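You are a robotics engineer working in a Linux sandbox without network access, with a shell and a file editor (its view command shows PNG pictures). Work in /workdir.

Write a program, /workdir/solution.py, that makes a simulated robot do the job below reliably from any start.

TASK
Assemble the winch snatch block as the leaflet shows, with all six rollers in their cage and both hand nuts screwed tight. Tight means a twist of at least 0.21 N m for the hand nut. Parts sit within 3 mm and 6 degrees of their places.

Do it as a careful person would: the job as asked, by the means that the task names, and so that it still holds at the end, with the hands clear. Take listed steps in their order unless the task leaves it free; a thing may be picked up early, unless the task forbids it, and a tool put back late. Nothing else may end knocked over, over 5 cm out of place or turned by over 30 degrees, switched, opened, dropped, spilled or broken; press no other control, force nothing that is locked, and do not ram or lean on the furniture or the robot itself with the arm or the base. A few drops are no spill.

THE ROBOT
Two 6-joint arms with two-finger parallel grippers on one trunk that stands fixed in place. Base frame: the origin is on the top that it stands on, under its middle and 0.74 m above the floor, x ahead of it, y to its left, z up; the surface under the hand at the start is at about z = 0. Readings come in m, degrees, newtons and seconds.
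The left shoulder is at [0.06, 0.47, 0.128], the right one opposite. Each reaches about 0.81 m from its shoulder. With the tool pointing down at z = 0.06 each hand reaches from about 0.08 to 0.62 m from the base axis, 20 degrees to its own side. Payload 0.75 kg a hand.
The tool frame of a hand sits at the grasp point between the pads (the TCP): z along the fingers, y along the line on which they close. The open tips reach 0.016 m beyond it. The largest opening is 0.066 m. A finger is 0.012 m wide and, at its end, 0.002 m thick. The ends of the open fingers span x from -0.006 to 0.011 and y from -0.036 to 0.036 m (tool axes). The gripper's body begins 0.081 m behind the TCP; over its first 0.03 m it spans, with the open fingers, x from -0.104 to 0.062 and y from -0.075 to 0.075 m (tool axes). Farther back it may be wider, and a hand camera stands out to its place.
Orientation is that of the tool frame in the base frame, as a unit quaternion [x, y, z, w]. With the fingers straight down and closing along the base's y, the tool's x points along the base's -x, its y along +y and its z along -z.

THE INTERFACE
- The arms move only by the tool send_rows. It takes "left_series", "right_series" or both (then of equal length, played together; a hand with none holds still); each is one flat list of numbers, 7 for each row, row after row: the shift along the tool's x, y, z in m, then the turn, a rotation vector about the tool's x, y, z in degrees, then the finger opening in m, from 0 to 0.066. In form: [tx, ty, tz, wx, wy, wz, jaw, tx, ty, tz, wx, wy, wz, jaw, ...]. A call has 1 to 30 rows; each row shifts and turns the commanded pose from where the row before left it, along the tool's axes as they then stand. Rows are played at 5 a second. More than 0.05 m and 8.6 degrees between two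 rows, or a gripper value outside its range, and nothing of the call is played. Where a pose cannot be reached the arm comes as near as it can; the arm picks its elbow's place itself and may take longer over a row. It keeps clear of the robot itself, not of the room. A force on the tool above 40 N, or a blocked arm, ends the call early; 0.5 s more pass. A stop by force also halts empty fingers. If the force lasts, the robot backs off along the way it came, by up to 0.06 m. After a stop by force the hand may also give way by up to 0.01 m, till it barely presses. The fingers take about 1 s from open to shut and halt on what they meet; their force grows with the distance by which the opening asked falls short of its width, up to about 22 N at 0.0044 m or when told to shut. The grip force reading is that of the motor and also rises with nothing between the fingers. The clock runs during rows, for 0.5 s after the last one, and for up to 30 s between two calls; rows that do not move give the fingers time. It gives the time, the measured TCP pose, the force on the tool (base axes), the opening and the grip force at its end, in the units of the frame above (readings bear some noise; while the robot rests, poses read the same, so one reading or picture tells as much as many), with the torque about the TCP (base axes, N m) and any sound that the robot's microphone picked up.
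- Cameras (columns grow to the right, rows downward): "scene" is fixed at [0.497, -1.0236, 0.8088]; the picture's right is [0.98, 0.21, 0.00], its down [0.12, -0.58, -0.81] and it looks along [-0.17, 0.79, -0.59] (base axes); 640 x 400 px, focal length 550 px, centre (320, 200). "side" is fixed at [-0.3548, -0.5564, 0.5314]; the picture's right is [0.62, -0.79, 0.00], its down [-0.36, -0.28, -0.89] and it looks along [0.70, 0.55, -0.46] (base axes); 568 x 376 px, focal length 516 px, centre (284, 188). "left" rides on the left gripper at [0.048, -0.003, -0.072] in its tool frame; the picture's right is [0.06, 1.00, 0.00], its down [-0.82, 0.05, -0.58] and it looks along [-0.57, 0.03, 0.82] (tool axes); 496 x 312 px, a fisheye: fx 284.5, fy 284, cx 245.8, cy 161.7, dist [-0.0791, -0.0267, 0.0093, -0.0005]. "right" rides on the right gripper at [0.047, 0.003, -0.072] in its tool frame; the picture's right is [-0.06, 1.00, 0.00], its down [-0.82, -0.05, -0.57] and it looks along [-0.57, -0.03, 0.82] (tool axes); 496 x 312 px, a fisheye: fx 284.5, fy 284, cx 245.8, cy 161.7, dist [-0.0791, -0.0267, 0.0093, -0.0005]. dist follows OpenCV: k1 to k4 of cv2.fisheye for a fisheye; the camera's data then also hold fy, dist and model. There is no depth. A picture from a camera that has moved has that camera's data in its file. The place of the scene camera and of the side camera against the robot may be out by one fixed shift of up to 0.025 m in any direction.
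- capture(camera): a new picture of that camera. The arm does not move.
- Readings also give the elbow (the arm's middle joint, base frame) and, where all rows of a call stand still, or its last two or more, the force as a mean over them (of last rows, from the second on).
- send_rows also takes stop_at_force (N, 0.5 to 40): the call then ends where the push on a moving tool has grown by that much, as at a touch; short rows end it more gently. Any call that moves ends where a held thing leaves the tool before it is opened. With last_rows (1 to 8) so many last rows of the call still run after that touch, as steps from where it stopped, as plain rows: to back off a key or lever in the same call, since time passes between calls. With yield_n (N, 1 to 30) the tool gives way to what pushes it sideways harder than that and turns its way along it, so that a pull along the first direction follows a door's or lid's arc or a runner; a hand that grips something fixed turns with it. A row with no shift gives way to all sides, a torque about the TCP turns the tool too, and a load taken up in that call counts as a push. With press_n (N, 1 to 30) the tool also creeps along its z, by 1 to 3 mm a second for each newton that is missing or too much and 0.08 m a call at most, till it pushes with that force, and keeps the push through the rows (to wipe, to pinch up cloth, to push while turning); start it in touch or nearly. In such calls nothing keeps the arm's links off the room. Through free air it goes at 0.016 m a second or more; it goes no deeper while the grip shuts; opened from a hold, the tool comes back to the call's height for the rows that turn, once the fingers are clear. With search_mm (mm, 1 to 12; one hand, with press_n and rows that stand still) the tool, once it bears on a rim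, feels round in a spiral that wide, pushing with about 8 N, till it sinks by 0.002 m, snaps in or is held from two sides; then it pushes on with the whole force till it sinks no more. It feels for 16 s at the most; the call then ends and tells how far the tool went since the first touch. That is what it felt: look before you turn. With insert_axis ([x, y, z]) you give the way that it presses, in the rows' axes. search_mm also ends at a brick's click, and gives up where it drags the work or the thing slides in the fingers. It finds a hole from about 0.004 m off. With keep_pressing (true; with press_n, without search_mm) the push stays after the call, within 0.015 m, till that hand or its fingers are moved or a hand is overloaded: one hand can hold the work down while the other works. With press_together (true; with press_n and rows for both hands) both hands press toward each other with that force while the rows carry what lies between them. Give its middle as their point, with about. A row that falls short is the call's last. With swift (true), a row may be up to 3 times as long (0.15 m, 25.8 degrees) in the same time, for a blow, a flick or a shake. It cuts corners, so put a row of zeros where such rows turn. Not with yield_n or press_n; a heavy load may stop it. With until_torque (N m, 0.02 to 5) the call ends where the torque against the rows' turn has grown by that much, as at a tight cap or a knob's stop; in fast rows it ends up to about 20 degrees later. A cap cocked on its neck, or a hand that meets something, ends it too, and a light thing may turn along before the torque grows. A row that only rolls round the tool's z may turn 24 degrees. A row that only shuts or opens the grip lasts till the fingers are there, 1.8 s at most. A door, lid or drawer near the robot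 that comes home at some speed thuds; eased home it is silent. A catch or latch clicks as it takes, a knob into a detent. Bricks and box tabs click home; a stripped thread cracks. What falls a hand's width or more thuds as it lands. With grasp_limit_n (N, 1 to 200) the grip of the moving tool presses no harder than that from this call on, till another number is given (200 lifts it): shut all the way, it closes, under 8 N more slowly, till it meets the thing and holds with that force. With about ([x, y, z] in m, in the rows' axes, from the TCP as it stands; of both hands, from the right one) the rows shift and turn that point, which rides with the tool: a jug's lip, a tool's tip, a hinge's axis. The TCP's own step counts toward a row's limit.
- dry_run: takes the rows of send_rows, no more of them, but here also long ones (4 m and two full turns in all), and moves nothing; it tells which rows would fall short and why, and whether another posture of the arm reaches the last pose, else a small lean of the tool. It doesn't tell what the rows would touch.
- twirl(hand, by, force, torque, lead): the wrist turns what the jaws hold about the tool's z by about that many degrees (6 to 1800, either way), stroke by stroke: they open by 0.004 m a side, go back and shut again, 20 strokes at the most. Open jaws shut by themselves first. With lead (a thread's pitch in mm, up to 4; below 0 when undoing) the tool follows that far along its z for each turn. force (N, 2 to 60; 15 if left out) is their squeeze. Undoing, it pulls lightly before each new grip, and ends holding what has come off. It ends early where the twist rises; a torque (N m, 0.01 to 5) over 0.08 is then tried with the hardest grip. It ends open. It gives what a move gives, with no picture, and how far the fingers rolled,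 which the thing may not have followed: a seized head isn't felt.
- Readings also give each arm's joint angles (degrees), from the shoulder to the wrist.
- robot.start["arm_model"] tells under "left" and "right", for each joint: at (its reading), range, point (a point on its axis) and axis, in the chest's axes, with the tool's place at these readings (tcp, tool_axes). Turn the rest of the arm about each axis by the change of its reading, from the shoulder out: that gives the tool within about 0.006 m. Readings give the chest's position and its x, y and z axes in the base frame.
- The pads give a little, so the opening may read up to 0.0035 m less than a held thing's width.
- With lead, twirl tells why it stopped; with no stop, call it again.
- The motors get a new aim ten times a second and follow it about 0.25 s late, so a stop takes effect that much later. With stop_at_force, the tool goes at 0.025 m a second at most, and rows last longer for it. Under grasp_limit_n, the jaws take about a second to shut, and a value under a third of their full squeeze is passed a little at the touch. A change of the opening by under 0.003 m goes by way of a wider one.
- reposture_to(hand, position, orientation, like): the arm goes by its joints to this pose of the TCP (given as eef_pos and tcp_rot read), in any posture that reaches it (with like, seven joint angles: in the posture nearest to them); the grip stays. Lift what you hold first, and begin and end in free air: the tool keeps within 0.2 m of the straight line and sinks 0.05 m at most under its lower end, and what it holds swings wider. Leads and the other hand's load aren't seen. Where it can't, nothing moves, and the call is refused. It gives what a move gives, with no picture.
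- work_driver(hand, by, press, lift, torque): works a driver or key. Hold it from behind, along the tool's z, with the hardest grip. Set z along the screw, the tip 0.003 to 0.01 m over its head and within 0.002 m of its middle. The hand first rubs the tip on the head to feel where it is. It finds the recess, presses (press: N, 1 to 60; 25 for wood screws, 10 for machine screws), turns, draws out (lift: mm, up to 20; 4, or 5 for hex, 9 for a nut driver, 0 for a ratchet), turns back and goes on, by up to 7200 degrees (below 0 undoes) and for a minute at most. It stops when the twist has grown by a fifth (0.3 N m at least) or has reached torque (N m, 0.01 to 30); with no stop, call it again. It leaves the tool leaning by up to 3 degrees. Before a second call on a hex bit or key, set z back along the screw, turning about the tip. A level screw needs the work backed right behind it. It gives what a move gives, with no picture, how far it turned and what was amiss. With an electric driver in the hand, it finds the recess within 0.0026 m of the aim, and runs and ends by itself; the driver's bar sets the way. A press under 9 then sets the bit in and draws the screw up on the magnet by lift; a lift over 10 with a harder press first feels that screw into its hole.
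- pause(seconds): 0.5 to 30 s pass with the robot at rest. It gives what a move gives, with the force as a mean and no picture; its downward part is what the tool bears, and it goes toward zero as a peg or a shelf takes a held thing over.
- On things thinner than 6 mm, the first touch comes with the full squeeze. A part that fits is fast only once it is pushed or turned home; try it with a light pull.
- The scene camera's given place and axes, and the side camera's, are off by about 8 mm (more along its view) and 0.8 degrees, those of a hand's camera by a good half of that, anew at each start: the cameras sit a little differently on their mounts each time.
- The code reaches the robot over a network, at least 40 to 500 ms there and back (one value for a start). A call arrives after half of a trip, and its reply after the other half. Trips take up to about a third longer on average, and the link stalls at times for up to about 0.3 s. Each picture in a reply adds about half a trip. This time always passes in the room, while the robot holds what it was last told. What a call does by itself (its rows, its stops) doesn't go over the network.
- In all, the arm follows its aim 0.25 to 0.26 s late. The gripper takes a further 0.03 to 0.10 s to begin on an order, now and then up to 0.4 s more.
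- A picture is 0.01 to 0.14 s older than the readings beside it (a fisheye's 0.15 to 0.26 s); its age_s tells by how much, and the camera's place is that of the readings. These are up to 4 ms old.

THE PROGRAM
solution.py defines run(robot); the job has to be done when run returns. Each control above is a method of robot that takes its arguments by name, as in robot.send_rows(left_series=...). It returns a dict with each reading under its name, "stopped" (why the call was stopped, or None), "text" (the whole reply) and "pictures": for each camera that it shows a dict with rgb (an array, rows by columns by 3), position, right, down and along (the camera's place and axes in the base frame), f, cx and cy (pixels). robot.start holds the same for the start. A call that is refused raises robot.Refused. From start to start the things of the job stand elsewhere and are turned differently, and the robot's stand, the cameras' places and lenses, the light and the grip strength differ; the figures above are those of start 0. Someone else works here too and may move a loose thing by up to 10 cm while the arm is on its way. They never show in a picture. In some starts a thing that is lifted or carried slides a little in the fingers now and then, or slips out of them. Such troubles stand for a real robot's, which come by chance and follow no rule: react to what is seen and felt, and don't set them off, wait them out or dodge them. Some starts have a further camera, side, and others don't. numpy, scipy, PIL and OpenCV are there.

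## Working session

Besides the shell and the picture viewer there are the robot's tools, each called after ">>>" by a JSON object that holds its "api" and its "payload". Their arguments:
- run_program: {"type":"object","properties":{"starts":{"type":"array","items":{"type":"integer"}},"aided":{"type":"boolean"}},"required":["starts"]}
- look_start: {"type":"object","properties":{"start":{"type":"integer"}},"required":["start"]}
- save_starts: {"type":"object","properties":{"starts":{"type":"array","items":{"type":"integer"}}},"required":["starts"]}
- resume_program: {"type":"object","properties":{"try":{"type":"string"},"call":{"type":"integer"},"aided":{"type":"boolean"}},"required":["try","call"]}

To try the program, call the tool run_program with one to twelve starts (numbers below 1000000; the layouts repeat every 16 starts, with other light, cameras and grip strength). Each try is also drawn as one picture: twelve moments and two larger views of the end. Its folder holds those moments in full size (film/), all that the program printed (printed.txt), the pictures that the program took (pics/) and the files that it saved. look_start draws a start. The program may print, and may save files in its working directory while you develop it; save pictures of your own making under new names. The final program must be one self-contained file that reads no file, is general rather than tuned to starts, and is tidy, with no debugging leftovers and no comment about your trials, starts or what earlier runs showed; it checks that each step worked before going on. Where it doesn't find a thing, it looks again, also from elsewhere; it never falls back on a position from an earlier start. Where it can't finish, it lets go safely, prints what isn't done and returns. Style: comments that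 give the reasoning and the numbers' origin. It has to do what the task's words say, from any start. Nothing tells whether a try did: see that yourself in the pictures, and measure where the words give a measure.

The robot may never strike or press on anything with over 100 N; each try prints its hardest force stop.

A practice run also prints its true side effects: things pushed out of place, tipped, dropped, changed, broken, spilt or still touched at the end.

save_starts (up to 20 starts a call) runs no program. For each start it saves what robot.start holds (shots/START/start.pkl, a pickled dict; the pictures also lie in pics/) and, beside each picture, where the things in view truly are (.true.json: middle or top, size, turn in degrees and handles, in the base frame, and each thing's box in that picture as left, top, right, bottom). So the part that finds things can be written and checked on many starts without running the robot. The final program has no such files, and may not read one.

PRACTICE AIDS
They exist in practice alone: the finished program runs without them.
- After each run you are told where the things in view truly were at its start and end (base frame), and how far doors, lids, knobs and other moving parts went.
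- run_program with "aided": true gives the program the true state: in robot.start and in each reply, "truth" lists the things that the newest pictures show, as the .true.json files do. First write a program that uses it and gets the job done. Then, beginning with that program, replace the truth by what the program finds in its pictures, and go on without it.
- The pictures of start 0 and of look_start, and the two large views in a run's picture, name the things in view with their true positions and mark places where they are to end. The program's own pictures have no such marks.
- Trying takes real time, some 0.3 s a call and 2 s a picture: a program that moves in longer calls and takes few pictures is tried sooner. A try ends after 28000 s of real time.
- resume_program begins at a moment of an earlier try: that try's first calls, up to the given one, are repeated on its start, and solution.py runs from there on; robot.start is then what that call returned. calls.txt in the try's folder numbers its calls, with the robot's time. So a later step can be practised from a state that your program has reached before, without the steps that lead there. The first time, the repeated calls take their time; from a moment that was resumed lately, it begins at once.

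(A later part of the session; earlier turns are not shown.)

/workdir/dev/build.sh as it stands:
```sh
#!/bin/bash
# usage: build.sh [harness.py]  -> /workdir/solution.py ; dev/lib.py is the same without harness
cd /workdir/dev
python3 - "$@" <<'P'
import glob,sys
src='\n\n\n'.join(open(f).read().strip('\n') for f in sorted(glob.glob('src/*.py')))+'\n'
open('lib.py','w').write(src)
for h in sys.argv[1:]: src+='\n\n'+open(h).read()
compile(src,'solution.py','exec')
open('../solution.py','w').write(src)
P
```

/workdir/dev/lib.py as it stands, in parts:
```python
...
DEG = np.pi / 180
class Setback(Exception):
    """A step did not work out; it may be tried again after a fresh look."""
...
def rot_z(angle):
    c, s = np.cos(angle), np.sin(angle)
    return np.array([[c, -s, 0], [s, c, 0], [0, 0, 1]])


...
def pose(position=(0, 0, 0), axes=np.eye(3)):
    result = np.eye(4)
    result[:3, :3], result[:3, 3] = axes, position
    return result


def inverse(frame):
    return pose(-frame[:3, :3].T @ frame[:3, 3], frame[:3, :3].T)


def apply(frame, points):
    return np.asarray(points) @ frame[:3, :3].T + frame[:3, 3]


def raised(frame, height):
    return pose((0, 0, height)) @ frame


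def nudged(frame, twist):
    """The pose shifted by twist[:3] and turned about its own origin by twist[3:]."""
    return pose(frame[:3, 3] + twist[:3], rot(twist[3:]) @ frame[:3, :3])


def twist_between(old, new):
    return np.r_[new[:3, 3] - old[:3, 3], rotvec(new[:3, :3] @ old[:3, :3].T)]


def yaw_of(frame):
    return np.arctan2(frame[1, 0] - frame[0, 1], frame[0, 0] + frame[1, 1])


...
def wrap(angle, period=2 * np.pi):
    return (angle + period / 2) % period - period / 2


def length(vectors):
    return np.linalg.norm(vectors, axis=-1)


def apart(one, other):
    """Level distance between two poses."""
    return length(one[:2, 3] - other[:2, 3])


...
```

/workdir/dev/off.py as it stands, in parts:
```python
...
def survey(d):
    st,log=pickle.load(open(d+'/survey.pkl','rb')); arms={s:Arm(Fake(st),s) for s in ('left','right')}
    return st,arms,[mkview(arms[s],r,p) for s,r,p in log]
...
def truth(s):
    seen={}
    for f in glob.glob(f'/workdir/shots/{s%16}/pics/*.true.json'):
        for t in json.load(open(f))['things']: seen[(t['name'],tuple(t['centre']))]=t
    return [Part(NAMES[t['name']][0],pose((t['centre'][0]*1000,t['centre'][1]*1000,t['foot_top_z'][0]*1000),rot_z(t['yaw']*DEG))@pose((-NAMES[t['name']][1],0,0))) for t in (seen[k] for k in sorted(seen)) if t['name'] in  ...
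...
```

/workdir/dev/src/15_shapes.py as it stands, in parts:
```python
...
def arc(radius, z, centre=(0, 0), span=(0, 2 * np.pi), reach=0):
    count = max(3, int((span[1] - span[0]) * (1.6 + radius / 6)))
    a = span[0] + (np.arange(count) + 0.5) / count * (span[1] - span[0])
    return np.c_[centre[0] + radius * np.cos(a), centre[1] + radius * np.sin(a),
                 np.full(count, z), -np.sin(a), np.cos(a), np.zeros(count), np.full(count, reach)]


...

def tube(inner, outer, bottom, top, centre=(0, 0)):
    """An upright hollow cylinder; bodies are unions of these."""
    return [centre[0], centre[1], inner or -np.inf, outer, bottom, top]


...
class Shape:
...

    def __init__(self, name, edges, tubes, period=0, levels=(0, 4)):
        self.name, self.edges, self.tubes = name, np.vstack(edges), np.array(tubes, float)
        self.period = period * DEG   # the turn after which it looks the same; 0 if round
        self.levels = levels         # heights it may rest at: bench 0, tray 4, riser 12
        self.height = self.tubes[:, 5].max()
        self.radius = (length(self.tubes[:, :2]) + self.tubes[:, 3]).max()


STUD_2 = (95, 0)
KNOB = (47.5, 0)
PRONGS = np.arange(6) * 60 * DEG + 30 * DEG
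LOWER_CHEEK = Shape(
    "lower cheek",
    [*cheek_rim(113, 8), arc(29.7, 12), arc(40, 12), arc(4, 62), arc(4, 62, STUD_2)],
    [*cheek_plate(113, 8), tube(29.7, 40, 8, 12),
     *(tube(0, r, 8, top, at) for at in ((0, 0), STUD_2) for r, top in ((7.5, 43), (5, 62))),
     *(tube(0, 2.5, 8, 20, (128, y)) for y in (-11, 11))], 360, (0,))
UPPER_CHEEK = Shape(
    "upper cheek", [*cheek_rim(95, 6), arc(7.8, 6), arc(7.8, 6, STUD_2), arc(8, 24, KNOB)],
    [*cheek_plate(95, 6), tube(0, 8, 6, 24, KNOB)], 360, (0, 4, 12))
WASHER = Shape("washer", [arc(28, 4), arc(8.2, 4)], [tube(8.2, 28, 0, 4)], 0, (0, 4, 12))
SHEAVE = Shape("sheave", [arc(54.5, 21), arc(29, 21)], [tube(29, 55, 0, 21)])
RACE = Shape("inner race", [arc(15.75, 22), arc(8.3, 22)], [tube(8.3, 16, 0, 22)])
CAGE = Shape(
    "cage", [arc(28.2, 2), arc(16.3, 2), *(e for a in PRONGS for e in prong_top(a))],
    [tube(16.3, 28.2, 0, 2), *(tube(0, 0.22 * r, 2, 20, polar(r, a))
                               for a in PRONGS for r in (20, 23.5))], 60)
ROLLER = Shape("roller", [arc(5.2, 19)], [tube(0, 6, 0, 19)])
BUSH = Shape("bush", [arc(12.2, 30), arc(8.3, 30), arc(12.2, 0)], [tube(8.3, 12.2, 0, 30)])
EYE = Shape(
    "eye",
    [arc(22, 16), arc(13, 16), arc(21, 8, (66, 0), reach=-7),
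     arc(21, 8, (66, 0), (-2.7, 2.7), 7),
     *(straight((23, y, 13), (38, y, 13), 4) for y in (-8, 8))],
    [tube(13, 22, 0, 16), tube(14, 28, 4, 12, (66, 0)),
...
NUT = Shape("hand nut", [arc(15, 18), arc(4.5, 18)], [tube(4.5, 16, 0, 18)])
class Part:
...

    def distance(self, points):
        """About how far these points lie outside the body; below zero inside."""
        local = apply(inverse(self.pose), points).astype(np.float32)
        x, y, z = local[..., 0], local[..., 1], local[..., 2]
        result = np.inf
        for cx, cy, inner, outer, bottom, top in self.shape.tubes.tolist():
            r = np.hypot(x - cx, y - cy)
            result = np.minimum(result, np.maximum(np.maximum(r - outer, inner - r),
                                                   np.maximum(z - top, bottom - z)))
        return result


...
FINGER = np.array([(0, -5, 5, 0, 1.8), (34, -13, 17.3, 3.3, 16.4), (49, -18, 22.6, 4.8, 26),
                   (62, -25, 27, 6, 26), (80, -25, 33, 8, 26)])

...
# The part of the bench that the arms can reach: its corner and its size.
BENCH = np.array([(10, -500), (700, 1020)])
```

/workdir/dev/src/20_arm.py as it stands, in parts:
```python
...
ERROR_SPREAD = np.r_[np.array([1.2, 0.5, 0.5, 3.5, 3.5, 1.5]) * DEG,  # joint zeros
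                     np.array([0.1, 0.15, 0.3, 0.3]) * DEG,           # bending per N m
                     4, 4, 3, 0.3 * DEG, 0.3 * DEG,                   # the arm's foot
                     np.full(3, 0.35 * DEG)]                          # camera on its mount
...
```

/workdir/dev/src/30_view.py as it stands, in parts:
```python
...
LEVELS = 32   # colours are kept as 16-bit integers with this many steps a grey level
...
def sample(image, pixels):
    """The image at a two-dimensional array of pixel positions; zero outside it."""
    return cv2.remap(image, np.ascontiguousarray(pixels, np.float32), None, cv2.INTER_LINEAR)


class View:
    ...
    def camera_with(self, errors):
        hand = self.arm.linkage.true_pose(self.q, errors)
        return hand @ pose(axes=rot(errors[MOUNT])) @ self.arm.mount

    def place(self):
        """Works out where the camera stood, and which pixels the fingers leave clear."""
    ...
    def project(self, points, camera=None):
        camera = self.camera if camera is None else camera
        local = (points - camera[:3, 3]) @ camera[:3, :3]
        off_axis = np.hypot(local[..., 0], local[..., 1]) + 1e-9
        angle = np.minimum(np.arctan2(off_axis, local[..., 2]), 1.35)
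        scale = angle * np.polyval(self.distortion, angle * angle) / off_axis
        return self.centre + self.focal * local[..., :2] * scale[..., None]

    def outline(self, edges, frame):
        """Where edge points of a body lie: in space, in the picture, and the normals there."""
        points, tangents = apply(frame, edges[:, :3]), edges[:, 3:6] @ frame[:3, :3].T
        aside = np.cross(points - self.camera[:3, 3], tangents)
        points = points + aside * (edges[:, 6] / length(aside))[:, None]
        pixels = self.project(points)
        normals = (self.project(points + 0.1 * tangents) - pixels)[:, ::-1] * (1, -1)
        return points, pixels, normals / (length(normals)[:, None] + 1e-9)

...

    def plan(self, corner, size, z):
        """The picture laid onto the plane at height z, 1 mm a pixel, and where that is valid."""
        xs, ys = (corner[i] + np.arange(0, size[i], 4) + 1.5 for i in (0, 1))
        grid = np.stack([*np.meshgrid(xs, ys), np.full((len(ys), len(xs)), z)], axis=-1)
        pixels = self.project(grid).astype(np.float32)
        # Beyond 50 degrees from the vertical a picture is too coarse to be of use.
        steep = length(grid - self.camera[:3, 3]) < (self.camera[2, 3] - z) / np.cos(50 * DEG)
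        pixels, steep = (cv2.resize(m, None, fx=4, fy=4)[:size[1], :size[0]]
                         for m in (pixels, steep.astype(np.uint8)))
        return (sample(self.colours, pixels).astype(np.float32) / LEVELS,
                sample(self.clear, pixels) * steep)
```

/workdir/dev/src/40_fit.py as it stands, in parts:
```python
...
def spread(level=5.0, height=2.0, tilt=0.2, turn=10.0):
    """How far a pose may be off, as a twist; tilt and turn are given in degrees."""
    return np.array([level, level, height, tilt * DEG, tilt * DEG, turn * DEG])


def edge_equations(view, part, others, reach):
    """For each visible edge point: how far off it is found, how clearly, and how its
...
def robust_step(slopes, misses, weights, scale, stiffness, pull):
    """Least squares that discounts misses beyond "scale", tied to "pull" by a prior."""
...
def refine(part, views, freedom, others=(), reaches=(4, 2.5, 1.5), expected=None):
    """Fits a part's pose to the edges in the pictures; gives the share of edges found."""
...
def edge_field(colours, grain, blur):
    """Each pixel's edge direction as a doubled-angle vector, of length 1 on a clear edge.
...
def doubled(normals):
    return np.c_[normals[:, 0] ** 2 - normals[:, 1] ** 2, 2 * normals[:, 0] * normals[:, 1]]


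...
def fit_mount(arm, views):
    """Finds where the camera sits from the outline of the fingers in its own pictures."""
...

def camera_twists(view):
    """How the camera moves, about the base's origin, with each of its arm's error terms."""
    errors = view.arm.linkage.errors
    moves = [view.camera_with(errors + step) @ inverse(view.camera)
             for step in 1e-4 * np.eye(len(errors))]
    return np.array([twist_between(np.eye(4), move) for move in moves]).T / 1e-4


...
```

View /workdir/v/a.png

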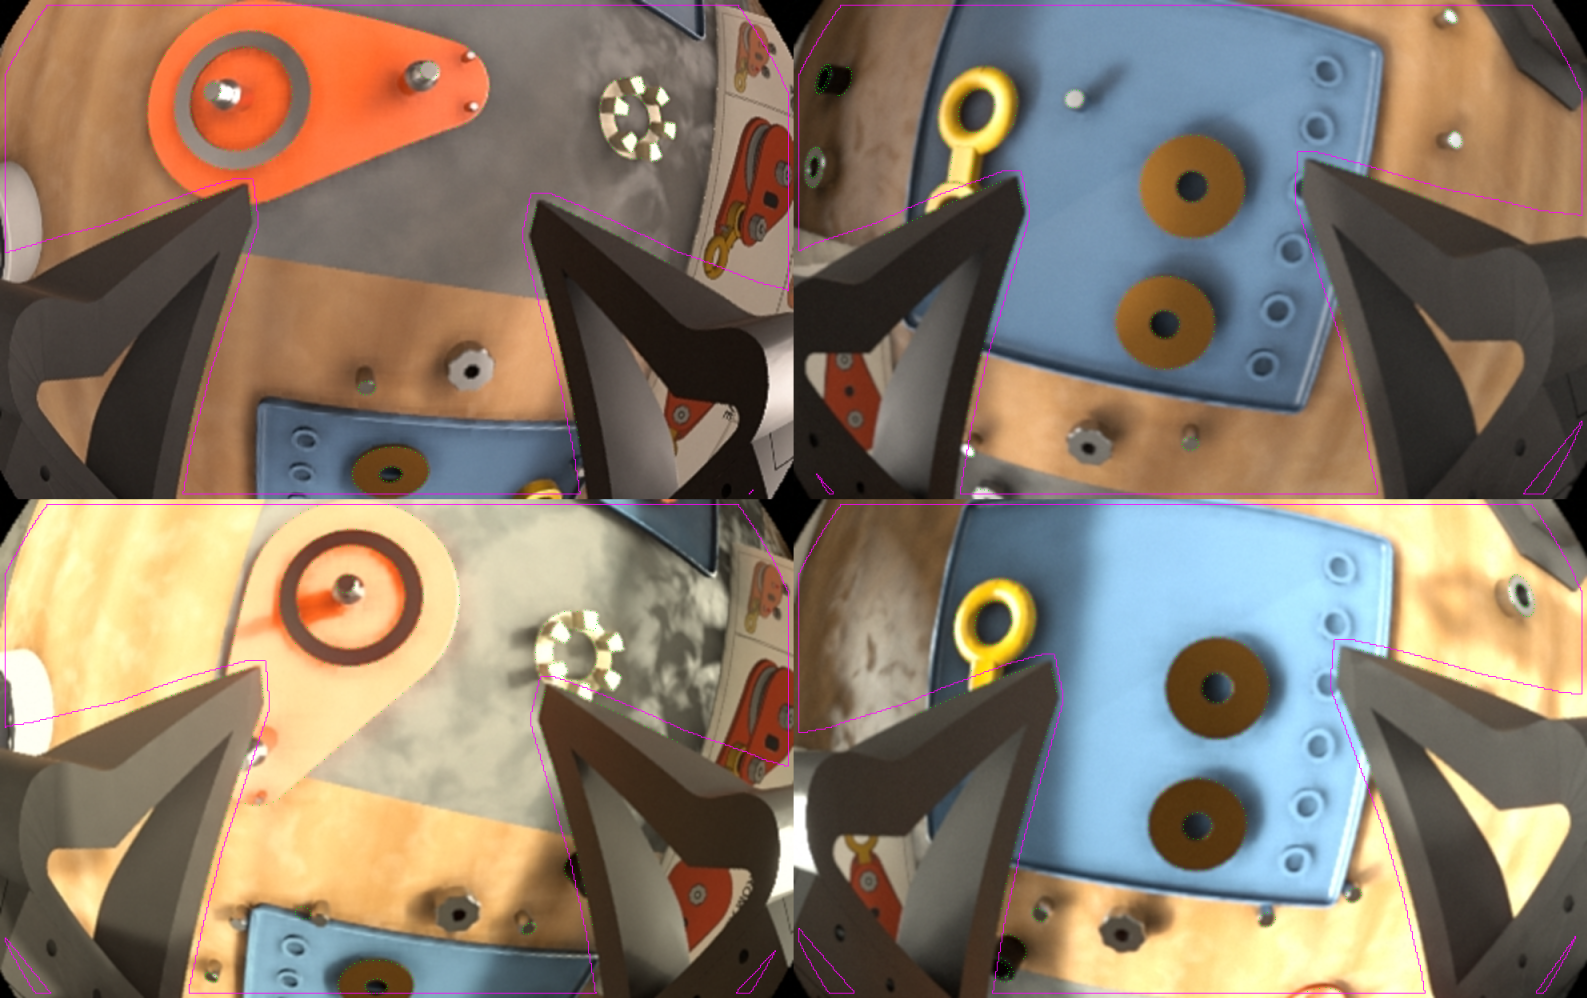

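```bash
cd /workdir; python3 - <<'E'
import re
p='/workdir/dev/src/30_view.py'; s=open(p).read()
i=s.index('    def plan(self')
s=s[:i]+'''    def plan(self, area, z, scale=1):
        """The picture laid onto an area (corner, size) at height z, at so many mm a pixel.

        Gives the window of the area that it covers, the colours there and which are valid.
        """
        xs, ys = (corner + scale * (np.arange(size // (4 * scale)) * 4 + 1.5)
                  for corner, size in np.transpose(area))
        grid = np.stack([*np.meshgrid(xs, ys), np.full((len(ys), len(xs)), z)], axis=-1)
        # Beyond 50 degrees from the vertical a picture is too coarse to be of use.
        steep = length(grid - self.camera[:3, 3]) < (self.camera[2, 3] - z) / np.cos(50 * DEG)
        pixels = self.project(grid).astype(np.float32)
        x, y, w, h = np.maximum(cv2.boundingRect(sample(self.clear, pixels) * steep), (0, 0, 1, 1))
        pixels, steep = (cv2.resize(coarse[y:y + h, x:x + w], None, fx=4, fy=4)
                         for coarse in (pixels, steep.astype(np.uint8)))
        return (np.s_[4 * y:4 * (y + h), 4 * x:4 * (x + w)],
                sample(self.colours, pixels).astype(np.float32) / LEVELS,
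                sample(self.clear, pixels) * steep)
'''
open(p,'w').write(s)
p='/workdir/dev/src/15_shapes.py'; s=open(p).read()
s=s.replace("(62, -25, 27, 6, 26), (80, -25, 33, 8, 26)","(62, -25, 27, 6, 30), (80, -25, 40, 8, 40)").replace("(700, 1020)","(704, 1024)")
open(p,'w').write(s)
p='/workdir/dev/src/20_arm.py'; s=open(p).read()
s=s.replace("4, 4, 3, 0.3 * DEG, 0.3 * DEG, ","4, 4, 5, 0.5 * DEG, 0.5 * DEG, ")
open(p,'w').write(s)
p='/workdir/dev/src/40_fit.py'; s=open(p).read()
i=s.index('def camera_twists')
s=s[:i]+'''def camera_twists(view, arms):
    """How the camera moves, about the base's origin, with each error term of the arms."""
    errors = view.arm.linkage.errors
    moves = [view.camera_with(errors + step) @ inverse(view.camera)
             for step in 1e-4 * np.eye(len(errors))]
    own = np.array([twist_between(np.eye(4), move) for move in moves]).T / 1e-4
    return np.hstack([own * (arm is view.arm) for arm in arms])


def amend_errors(arms, views, step):
    for arm, own in zip(arms, np.split(step, len(arms))):
        arm.linkage.errors = arm.linkage.errors + own
    for view in views:
        view.place()


def matching_spots(views, z, reach):
    """Spots on the bench that two pictures both show: their indices and the two positions."""
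    scale, half, plans = 2, 7, []
    for view in views:
        image = np.zeros((*BENCH[1, ::-1] // scale, 4), np.uint8)
        window, colours, valid = view.plan(BENCH, z, scale)
        image[window] = np.dstack([np.clip(colours * 0.4 + (-50, 128, 128), 0, 255), valid])
        plans.append(image)
    reach //= scale
    border = half + reach
    for i, image in enumerate(plans):
        inner = cv2.erode(image[..., 3], np.ones((2 * half + 1,) * 2, np.uint8))
        inner = np.pad(inner[border:-border, border:-border], border)
        corners = cv2.goodFeaturesToTrack(image[..., 0], 30, 0.01, half, mask=inner, blockSize=5)
        for x, y in [] if corners is None else corners[:, 0].astype(int):
            patch = image[y - half:y + half + 1, x - half:x + half + 1, :3]
            for j in (j for j, other in enumerate(plans) if j != i and other[y, x, 3]):
                near = plans[j][y - border:y + border + 1, x - border:x + border + 1]
                likeness = cv2.matchTemplate(near[..., :3], patch, cv2.TM_CCOEFF_NORMED)
                _, peak, _, (u, v) = cv2.minMaxLoc(likeness)
                if (peak > 0.8 and 0 < min(u, v) and max(u, v) < 2 * reach
                        and near[v:v + 2 * half, u:u + 2 * half, 3].all()):
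                    fine = [(c - a) / (2 * (2 * peak - a - c) + 1e-9)
                            for a, _, c in (likeness[v, u - 1:u + 2], likeness[v - 1:v + 2, u])]
                    spots = np.array([(x, y), np.add((x + u - reach, y + v - reach), fine)])
                    yield (i, j), BENCH[0] + scale * spots


def calibrate_roughly(arms, views):
    """Sets the arms' error terms so that all pictures agree about the bench."""
    z = 6
    for reach in (44, 16, 8):
        twists = [camera_twists(view, arms) for view in views]
        slopes, misses = [], []
        for pair, spots in matching_spots(views, z, reach):
            moves, leans = [], []
            for k, point in zip(pair, np.c_[spots, (z, z)]):
                sight = point - views[k].camera[:3, 3]
                move = twists[k][:3] + np.cross(twists[k][3:].T, point).T
                leans.append(sight[:2] / sight[2])
                moves.append(move[:2] - np.outer(leans[-1], move[2]))
            # A spot's height is known to some 7 mm only, which blurs it along the parallax.
            parallax = leans[0] - leans[1]
            along = parallax / length(parallax)
            axes = np.array([along / np.hypot(1, 7 * length(parallax)), along[::-1] * (1, -1)])
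            slopes.extend(axes @ (moves[0] - moves[1]))
            misses.extend(axes @ (spots[1] - spots[0]))
        if len(misses) < 100:
            raise Setback("the hand cameras' pictures do not match up")
        step, _ = robust_step(np.array(slopes), np.array(misses), 0.5, reach / 12,
                              np.diag(np.tile(ERROR_SPREAD, len(arms)) ** -2),
                              -np.concatenate([arm.linkage.errors for arm in arms]))
        amend_errors(arms, views, step)


def calibrate_finely(arms, scenes, reaches=(3, 2, 1.5)):
    """Fits the error terms together with the parts' poses; a scene is (views, parts).

    That the parts rest level, at known heights, fixes the hands' tilt and height.
    """
    sightings = [(part, views, parts) for views, parts in scenes for part in parts]
    twists = {view: camera_twists(view, arms) for views, _ in scenes for view in views}
    spreads = [ERROR_SPREAD] * len(arms) + [spread(20, 0.5, 0.1)] * len(sightings)
    stiffness, terms = np.diag(np.concatenate(spreads) ** -2), len(ERROR_SPREAD) * len(arms)
    for reach in reaches:
        equations, pull = [], [-arm.linkage.errors for arm in arms]
        for k, (part, views, others) in enumerate(sightings):
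            pull.append(twist_between(part.pose, resting_pose(part)))
            for view in views:
                misses, clarity, by_twist = edge_equations(view, part, others, reach)
                shift, turn = twists[view][:3], twists[view][3:]
                slopes = np.zeros((len(misses), len(stiffness)))
                slopes[:, :terms] = -by_twist @ np.r_[shift + np.cross(turn.T, part.position).T, turn]
                slopes[:, terms + 6 * k:terms + 6 * k + 6] = by_twist
                equations.append((slopes, misses, clarity))
        slopes, misses, clarity = map(np.concatenate, zip(*equations))
        # Neighbouring edge points share their errors, hence the low weight.
        step, _ = robust_step(slopes, misses, 0.3 * clarity, reach / 4, stiffness, np.concatenate(pull))
        amend_errors(arms, twists, step[:terms])
        for (part, *_), twist in zip(sightings, step[terms:].reshape(-1, 6)):
            part.pose = nudged(part.pose, twist)


def resting_pose(part):
    """The part's pose made level and put at the nearest height that it can rest at."""
    level = min(part.shape.levels, key=lambda z: abs(z - part.position[2]))
    return pose((*part.position[:2], level), rot_z(yaw_of(part.pose)))
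'''
open(p,'w').write(s)
E
cat > dev/src/45_search.py <<'E'
# ------------------------------------------------------------------ searching for parts

class Search:
    """Looks for parts in an area, in several pictures at once.

    Laid onto the plane of a part's top face, the pictures agree on that face's rim,
    while stains, shadows and reflections fall apart and fade in the mean.
    """

    def __init__(self, views, area=BENCH):
        self.views, self.area, self.fields = views, np.array(area).astype(int), {}

    def field(self, z):
        z = 2 * round(z / 2)
        if z not in self.fields:
            total = np.zeros((*self.area[1, ::-1], 2), np.float32)
            count = np.full((*self.area[1, ::-1], 1), 0.5, np.float32)   # one picture is weak proof
            for view in self.views:
                window, colours, valid = view.plan(self.area, z)
                total[window] += edge_field(colours, view.grain, 0.9) * valid[..., None]
                count[window] += valid[..., None]
            self.fields[z] = (total / count * 127).astype(np.int8)
        return self.fields[z].astype(np.float32) / 127

    def likeness(self, edges, level):
        """A map of how well these edges match, for each place of their origin."""
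        spots, normals = seen_from_above(edges)
        half = int(abs(spots).max()) + 2
        result = 0
        for z in np.unique(edges[:, 2]):
            kernel, chosen = np.zeros((2 * half + 1, 2 * half + 1, 2), np.float32), edges[:, 2] == z
            x, y = np.round(spots[chosen] + half).astype(int).T
            np.add.at(kernel, (y, x), doubled(normals[chosen]) / len(edges))
            field = self.field(level + z)
            result = result + sum(cv2.filter2D(field[..., i], -1, kernel[..., i],
                                               borderType=cv2.BORDER_CONSTANT) for i in (0, 1))
        return result

    def best_turn(self, shape, position):
        turns = np.arange(0, shape.period + 1e-3, 1.5 / shape.radius)
        scores = np.zeros(len(turns))
        for z in np.unique(shape.top_view[:, 2]):
            field, edges = self.field(position[2] + z), shape.top_view[shape.top_view[:, 2] == z]
            for i, turn in enumerate(turns):
                spots, normals = seen_from_above(turned(edges, turn))
                found = sample(field, [spots + position[:2] - self.area[0]])[0]
                scores[i] += (found * doubled(normals)).sum()
        return turns[scores.argmax()]

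    def guesses(self, shape, known):
        """Likely poses, best first, away from the parts that are known to be elsewhere."""
        maps = np.array([np.max([self.likeness(edges, level) for edges in shape.patterns], axis=0)
                         for level in shape.levels])
        best = maps.max(axis=0)
        while best.max() > 0.12:
            y, x = np.unravel_index(best.argmax(), best.shape)
            cv2.circle(best, (int(x), int(y)), 7, 0, -1)
            position = np.r_[self.area[0] + (x, y), shape.levels[maps[:, y, x].argmax()]]
            if not any(part.covers(position, 4) for part in known):
                yield pose(position, rot_z(self.best_turn(shape, position) if shape.period else 0))

    def find(self, shape, count, known=(), height=1.5):
        """Up to so many parts of this shape, the best supported first."""
        candidates, found = [], []
        for guess in itertools.islice(self.guesses(shape, known), 2 * count + 2):
            candidates.append(Part(shape, guess))
            views = [view for view in self.views if view.faces(guess[:3, 3], shape.radius)]
            if views:
                refine(candidates[-1], views, spread(3, height), known)
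        for part in sorted(candidates, key=lambda part: -part.support):
            if not any(other.covers(part.position, 4) for other in found):
                found.append(part)
        return found[:count]
E
python3 - <<'E'
p='/workdir/dev/src/15_shapes.py'; s=open(p).read()
s=s.replace('''def tube(inner''','''def turned(edges, angle):
    return np.c_[edges[:, :3] @ rot_z(angle).T, edges[:, 3:6] @ rot_z(angle).T, edges[:, 6]]


def seen_from_above(edges):
    normals = edges[:, [4, 3]] * (1, -1)
    return edges[:, :2] + edges[:, 6:] * normals, normals


def tube(inner''')
s=s.replace('''+ self.tubes[:, 3]).max()
''','''+ self.tubes[:, 3]).max()
        # A search begins with the circles about the main axis, which no turn changes;
        # a shape that has none is tried at every 15 degrees.
        self.top_view = self.edges if top_view is None else np.vstack(top_view)
        spots, normals = seen_from_above(self.top_view)
        about_axis = abs((spots * normals[:, ::-1] * (1, -1)).sum(axis=1)) < 1e-6
        rings, points = np.unique(np.c_[length(spots), self.top_view[:, 2]][about_axis].round(2),
                                  axis=0, return_counts=True)
        circles = [turned(arc(*ring), a) for ring in rings[points > 6] for a in (0, 1, 2)]
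        self.patterns = ([np.vstack(circles)] if circles else
                         [turned(self.top_view, a) for a in np.arange(0, self.period, 15 * DEG)])
''').replace("period=0, levels=(0, 4)):","period=0, levels=(0, 4), top_view=None):")
s=s.replace('''    def distance(self, points):''','''    def covers(self, position, margin=0.0):
        """Whether a place lies within the part's outline, seen from above."""
        centres = apply(self.pose, self.shape.tubes[:, [0, 1, 4]])[:, :2]
        return (length(centres - position[:2]) < self.shape.tubes[:, 3] + margin).any()

    def distance(self, points):''')
open(p,'w').write(s)
p='/workdir/dev/src/30_view.py'; s=open(p).read()
s=s.replace('''    def outline(self''','''    def faces(self, position, radius):
        """Whether a thing of this size is at least partly in the picture, and not too aslant."""
        sight = position - self.camera[:3, 3]
        beyond = abs(self.project(position) - self.centre) - self.centre
        return (beyond < self.focal * radius / length(sight)).all() and -sight[2] > 0.6 * length(sight)

    def outline(self''')
open(p,'w').write(s)
E
dev/build.sh; cat > /tmp/a.py <<'E'
from off import *
def show(P,T):
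    for p in P:
        d=min((q for q in T if q.shape is p.shape),key=lambda q:apart(q.pose,p.pose))
        print(f'   {p.shape.name:12s}{p.support:.2f}',p.position.round(),(p.position-d.position).round(1) if apart(d.pose,p.pose)<12 else 'FALSE',round(wrap(yaw_of(p.pose)-yaw_of(d.pose),p.shape.period)/DEG) if p.shape.period else '')
for s in (1,10):
    st,arms,V=survey(f'runs/006_start{s}'); T=truth(s); A=list(arms.values()); t=time.time()
    for a in A: fit_mount(a,[v for v in V if v.arm is a])
    calibrate_roughly(A,V); print(time.time()-t)
    S=Search(V); P=[]
    for sh,n in ((LOWER_CHEEK,1),(UPPER_CHEEK,1),(SHEAVE,1),(WASHER,2)): P+=S.find(sh,n,P,6)
    show(P,T); print(time.time()-t)
    dz=min(np.arange(-15,15,.5),key=lambda d:sum(min(3,min(abs(p.position[2]+d-l) for l in p.shape.levels)) for p in P))
    for p in P: p.pose=raised(p.pose,dz)
    amend_errors(A,V,np.tile(np.eye(18)[12]*dz,2))
    calibrate_finely(A,[(V,P)])
    S=Search(V)
    for sh,n in ((EYE,1),(CAGE,1),(RACE,1),(NUT,2),(BUSH,1),(ROLLER,6)):
        F=S.find(sh,n+1+(sh is ROLLER),P); P+=F[:n]; show(F,T)
    print(time.time()-t)
E
./py /tmp/a.py
```

```text
9.198094606399536
   lower cheek 0.66 [201. 100.  -4.] [-3.1 -0.1 -3.9] 1
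   upper cheek 0.78 [426. 390.   4.] [-8.6  2.6 -8. ] 1
   sheave      0.73 [293. 402.  -1.] [-6.7  1.  -5. ] 
   washer      0.80 [ 334. -207.    5.] [ 1.2  4.3 -6.6] 
   washer      0.78 [ 333. -129.    5.] [ 0.1  4.3 -7.2] 
16.343884229660034
   eye         0.75 [ 470. -165.   -4.] [ 1.2  5.5 -6.5] 1
   cage        0.66 [442. 150.  -5.] [-3.   5.8 -5. ] 1
   cage        0.14 [ 619. -184.    3.] FALSE 29
   inner race  0.59 [ 624. -182.   -7.] [-1.   6.1 -6.7] 
   inner race  0.31 [533.  76.   4.] FALSE 
   hand nut    0.69 [366. -34.  -5.] FALSE 
   hand nut    0.68 [441.  54.  -4.] [-1.3  5.9 -4.3] 
   hand nut    0.44 [538.  78.   3.] FALSE 
   bush        0.34 [ 627. -252.   -5.] [-1.1  6.5 -4.9] 
   bush        0.25 [532.  79.   0.] FALSE 
   roller      0.80 [478. -57.   0.] FALSE 
   roller      0.79 [ 406. -243.   -4.] [ 1.8  4.4 -7.7] 
   roller      0.71 [ 492. -121.   -1.] [-0.7  5.8 -4.8] 
   roller      0.46 [540. 218.   1.] FALSE 
   roller      0.43 [ 195. -363.   -1.] [ 7.6  6.  -1. ] 
   roller      0.41 [540.  78.   0.] FALSE 
   roller      0.39 [569. -45.   4.] FALSE 
   roller      0.37 [449.  -6.   3.] [-6.9 -2.   3.5] 
23.37415838241577
7.4531354904174805
   lower cheek 0.62 [253. 119.  -4.] [-1.4 -1.  -3.7] 0
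   upper cheek 0.80 [432. 386.   4.] [-2.1 -1.6 -7.5] 0
   sheave      0.59 [299. 405.  -1.] [-2.3 -2.3 -4.8] 
   washer      0.70 [ 330. -210.    6.] [-3.2  1.3 -6. ] 
   washer      0.63 [ 330. -132.    6.] [-2.7  1.1 -6.1] 
12.723657608032227
   eye         0.70 [ 469. -168.    6.] [0.3 1.7 2.5] 1
   cage        0.58 [394. 128.   1.] [-2.4  2.2  0.7] 0
   cage        0.18 [ 123. -321.    0.] FALSE -28
   inner race  0.76 [ 123. -322.   -0.] [ 1.2  0.4 -0.4] 
   inner race  0.22 [365. -53.   0.] FALSE 
   hand nut    0.67 [ 161. -225.   -1.] [-0.6 -0.2 -1.1] 
   hand nut    0.54 [368. -52.   0.] FALSE 
   hand nut    0.30 [ 209. -162.    1.] FALSE 
   bush        0.50 [452.  -9.   1.] [-1.2  1.5  1.4] 
   bush        0.19 [ 268. -187.    6.] FALSE 
   roller      0.85 [483. -57.   0.] FALSE 
   roller      0.67 [ 209. -162.   -0.] [-0.1  0.6 -0.5] 
   roller      0.58 [640. 385.   0.] FALSE 
   roller      0.56 [ 326. -346.   -1.] [ 1.   0.2 -0.6] 
   roller      0.55 [ 319. -389.   -0.] [ 0.7  0.8 -0.5] 
   roller      0.55 [228. -99.  -0.] [-0.3  0.5 -0.2] 
   roller      0.52 [424. -56.   0.] [-0.5  2.3  0.1] 
   roller      0.52 [281. -77.  -0.] [-1.4  0.7 -0.4] 
19.718886852264404
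```

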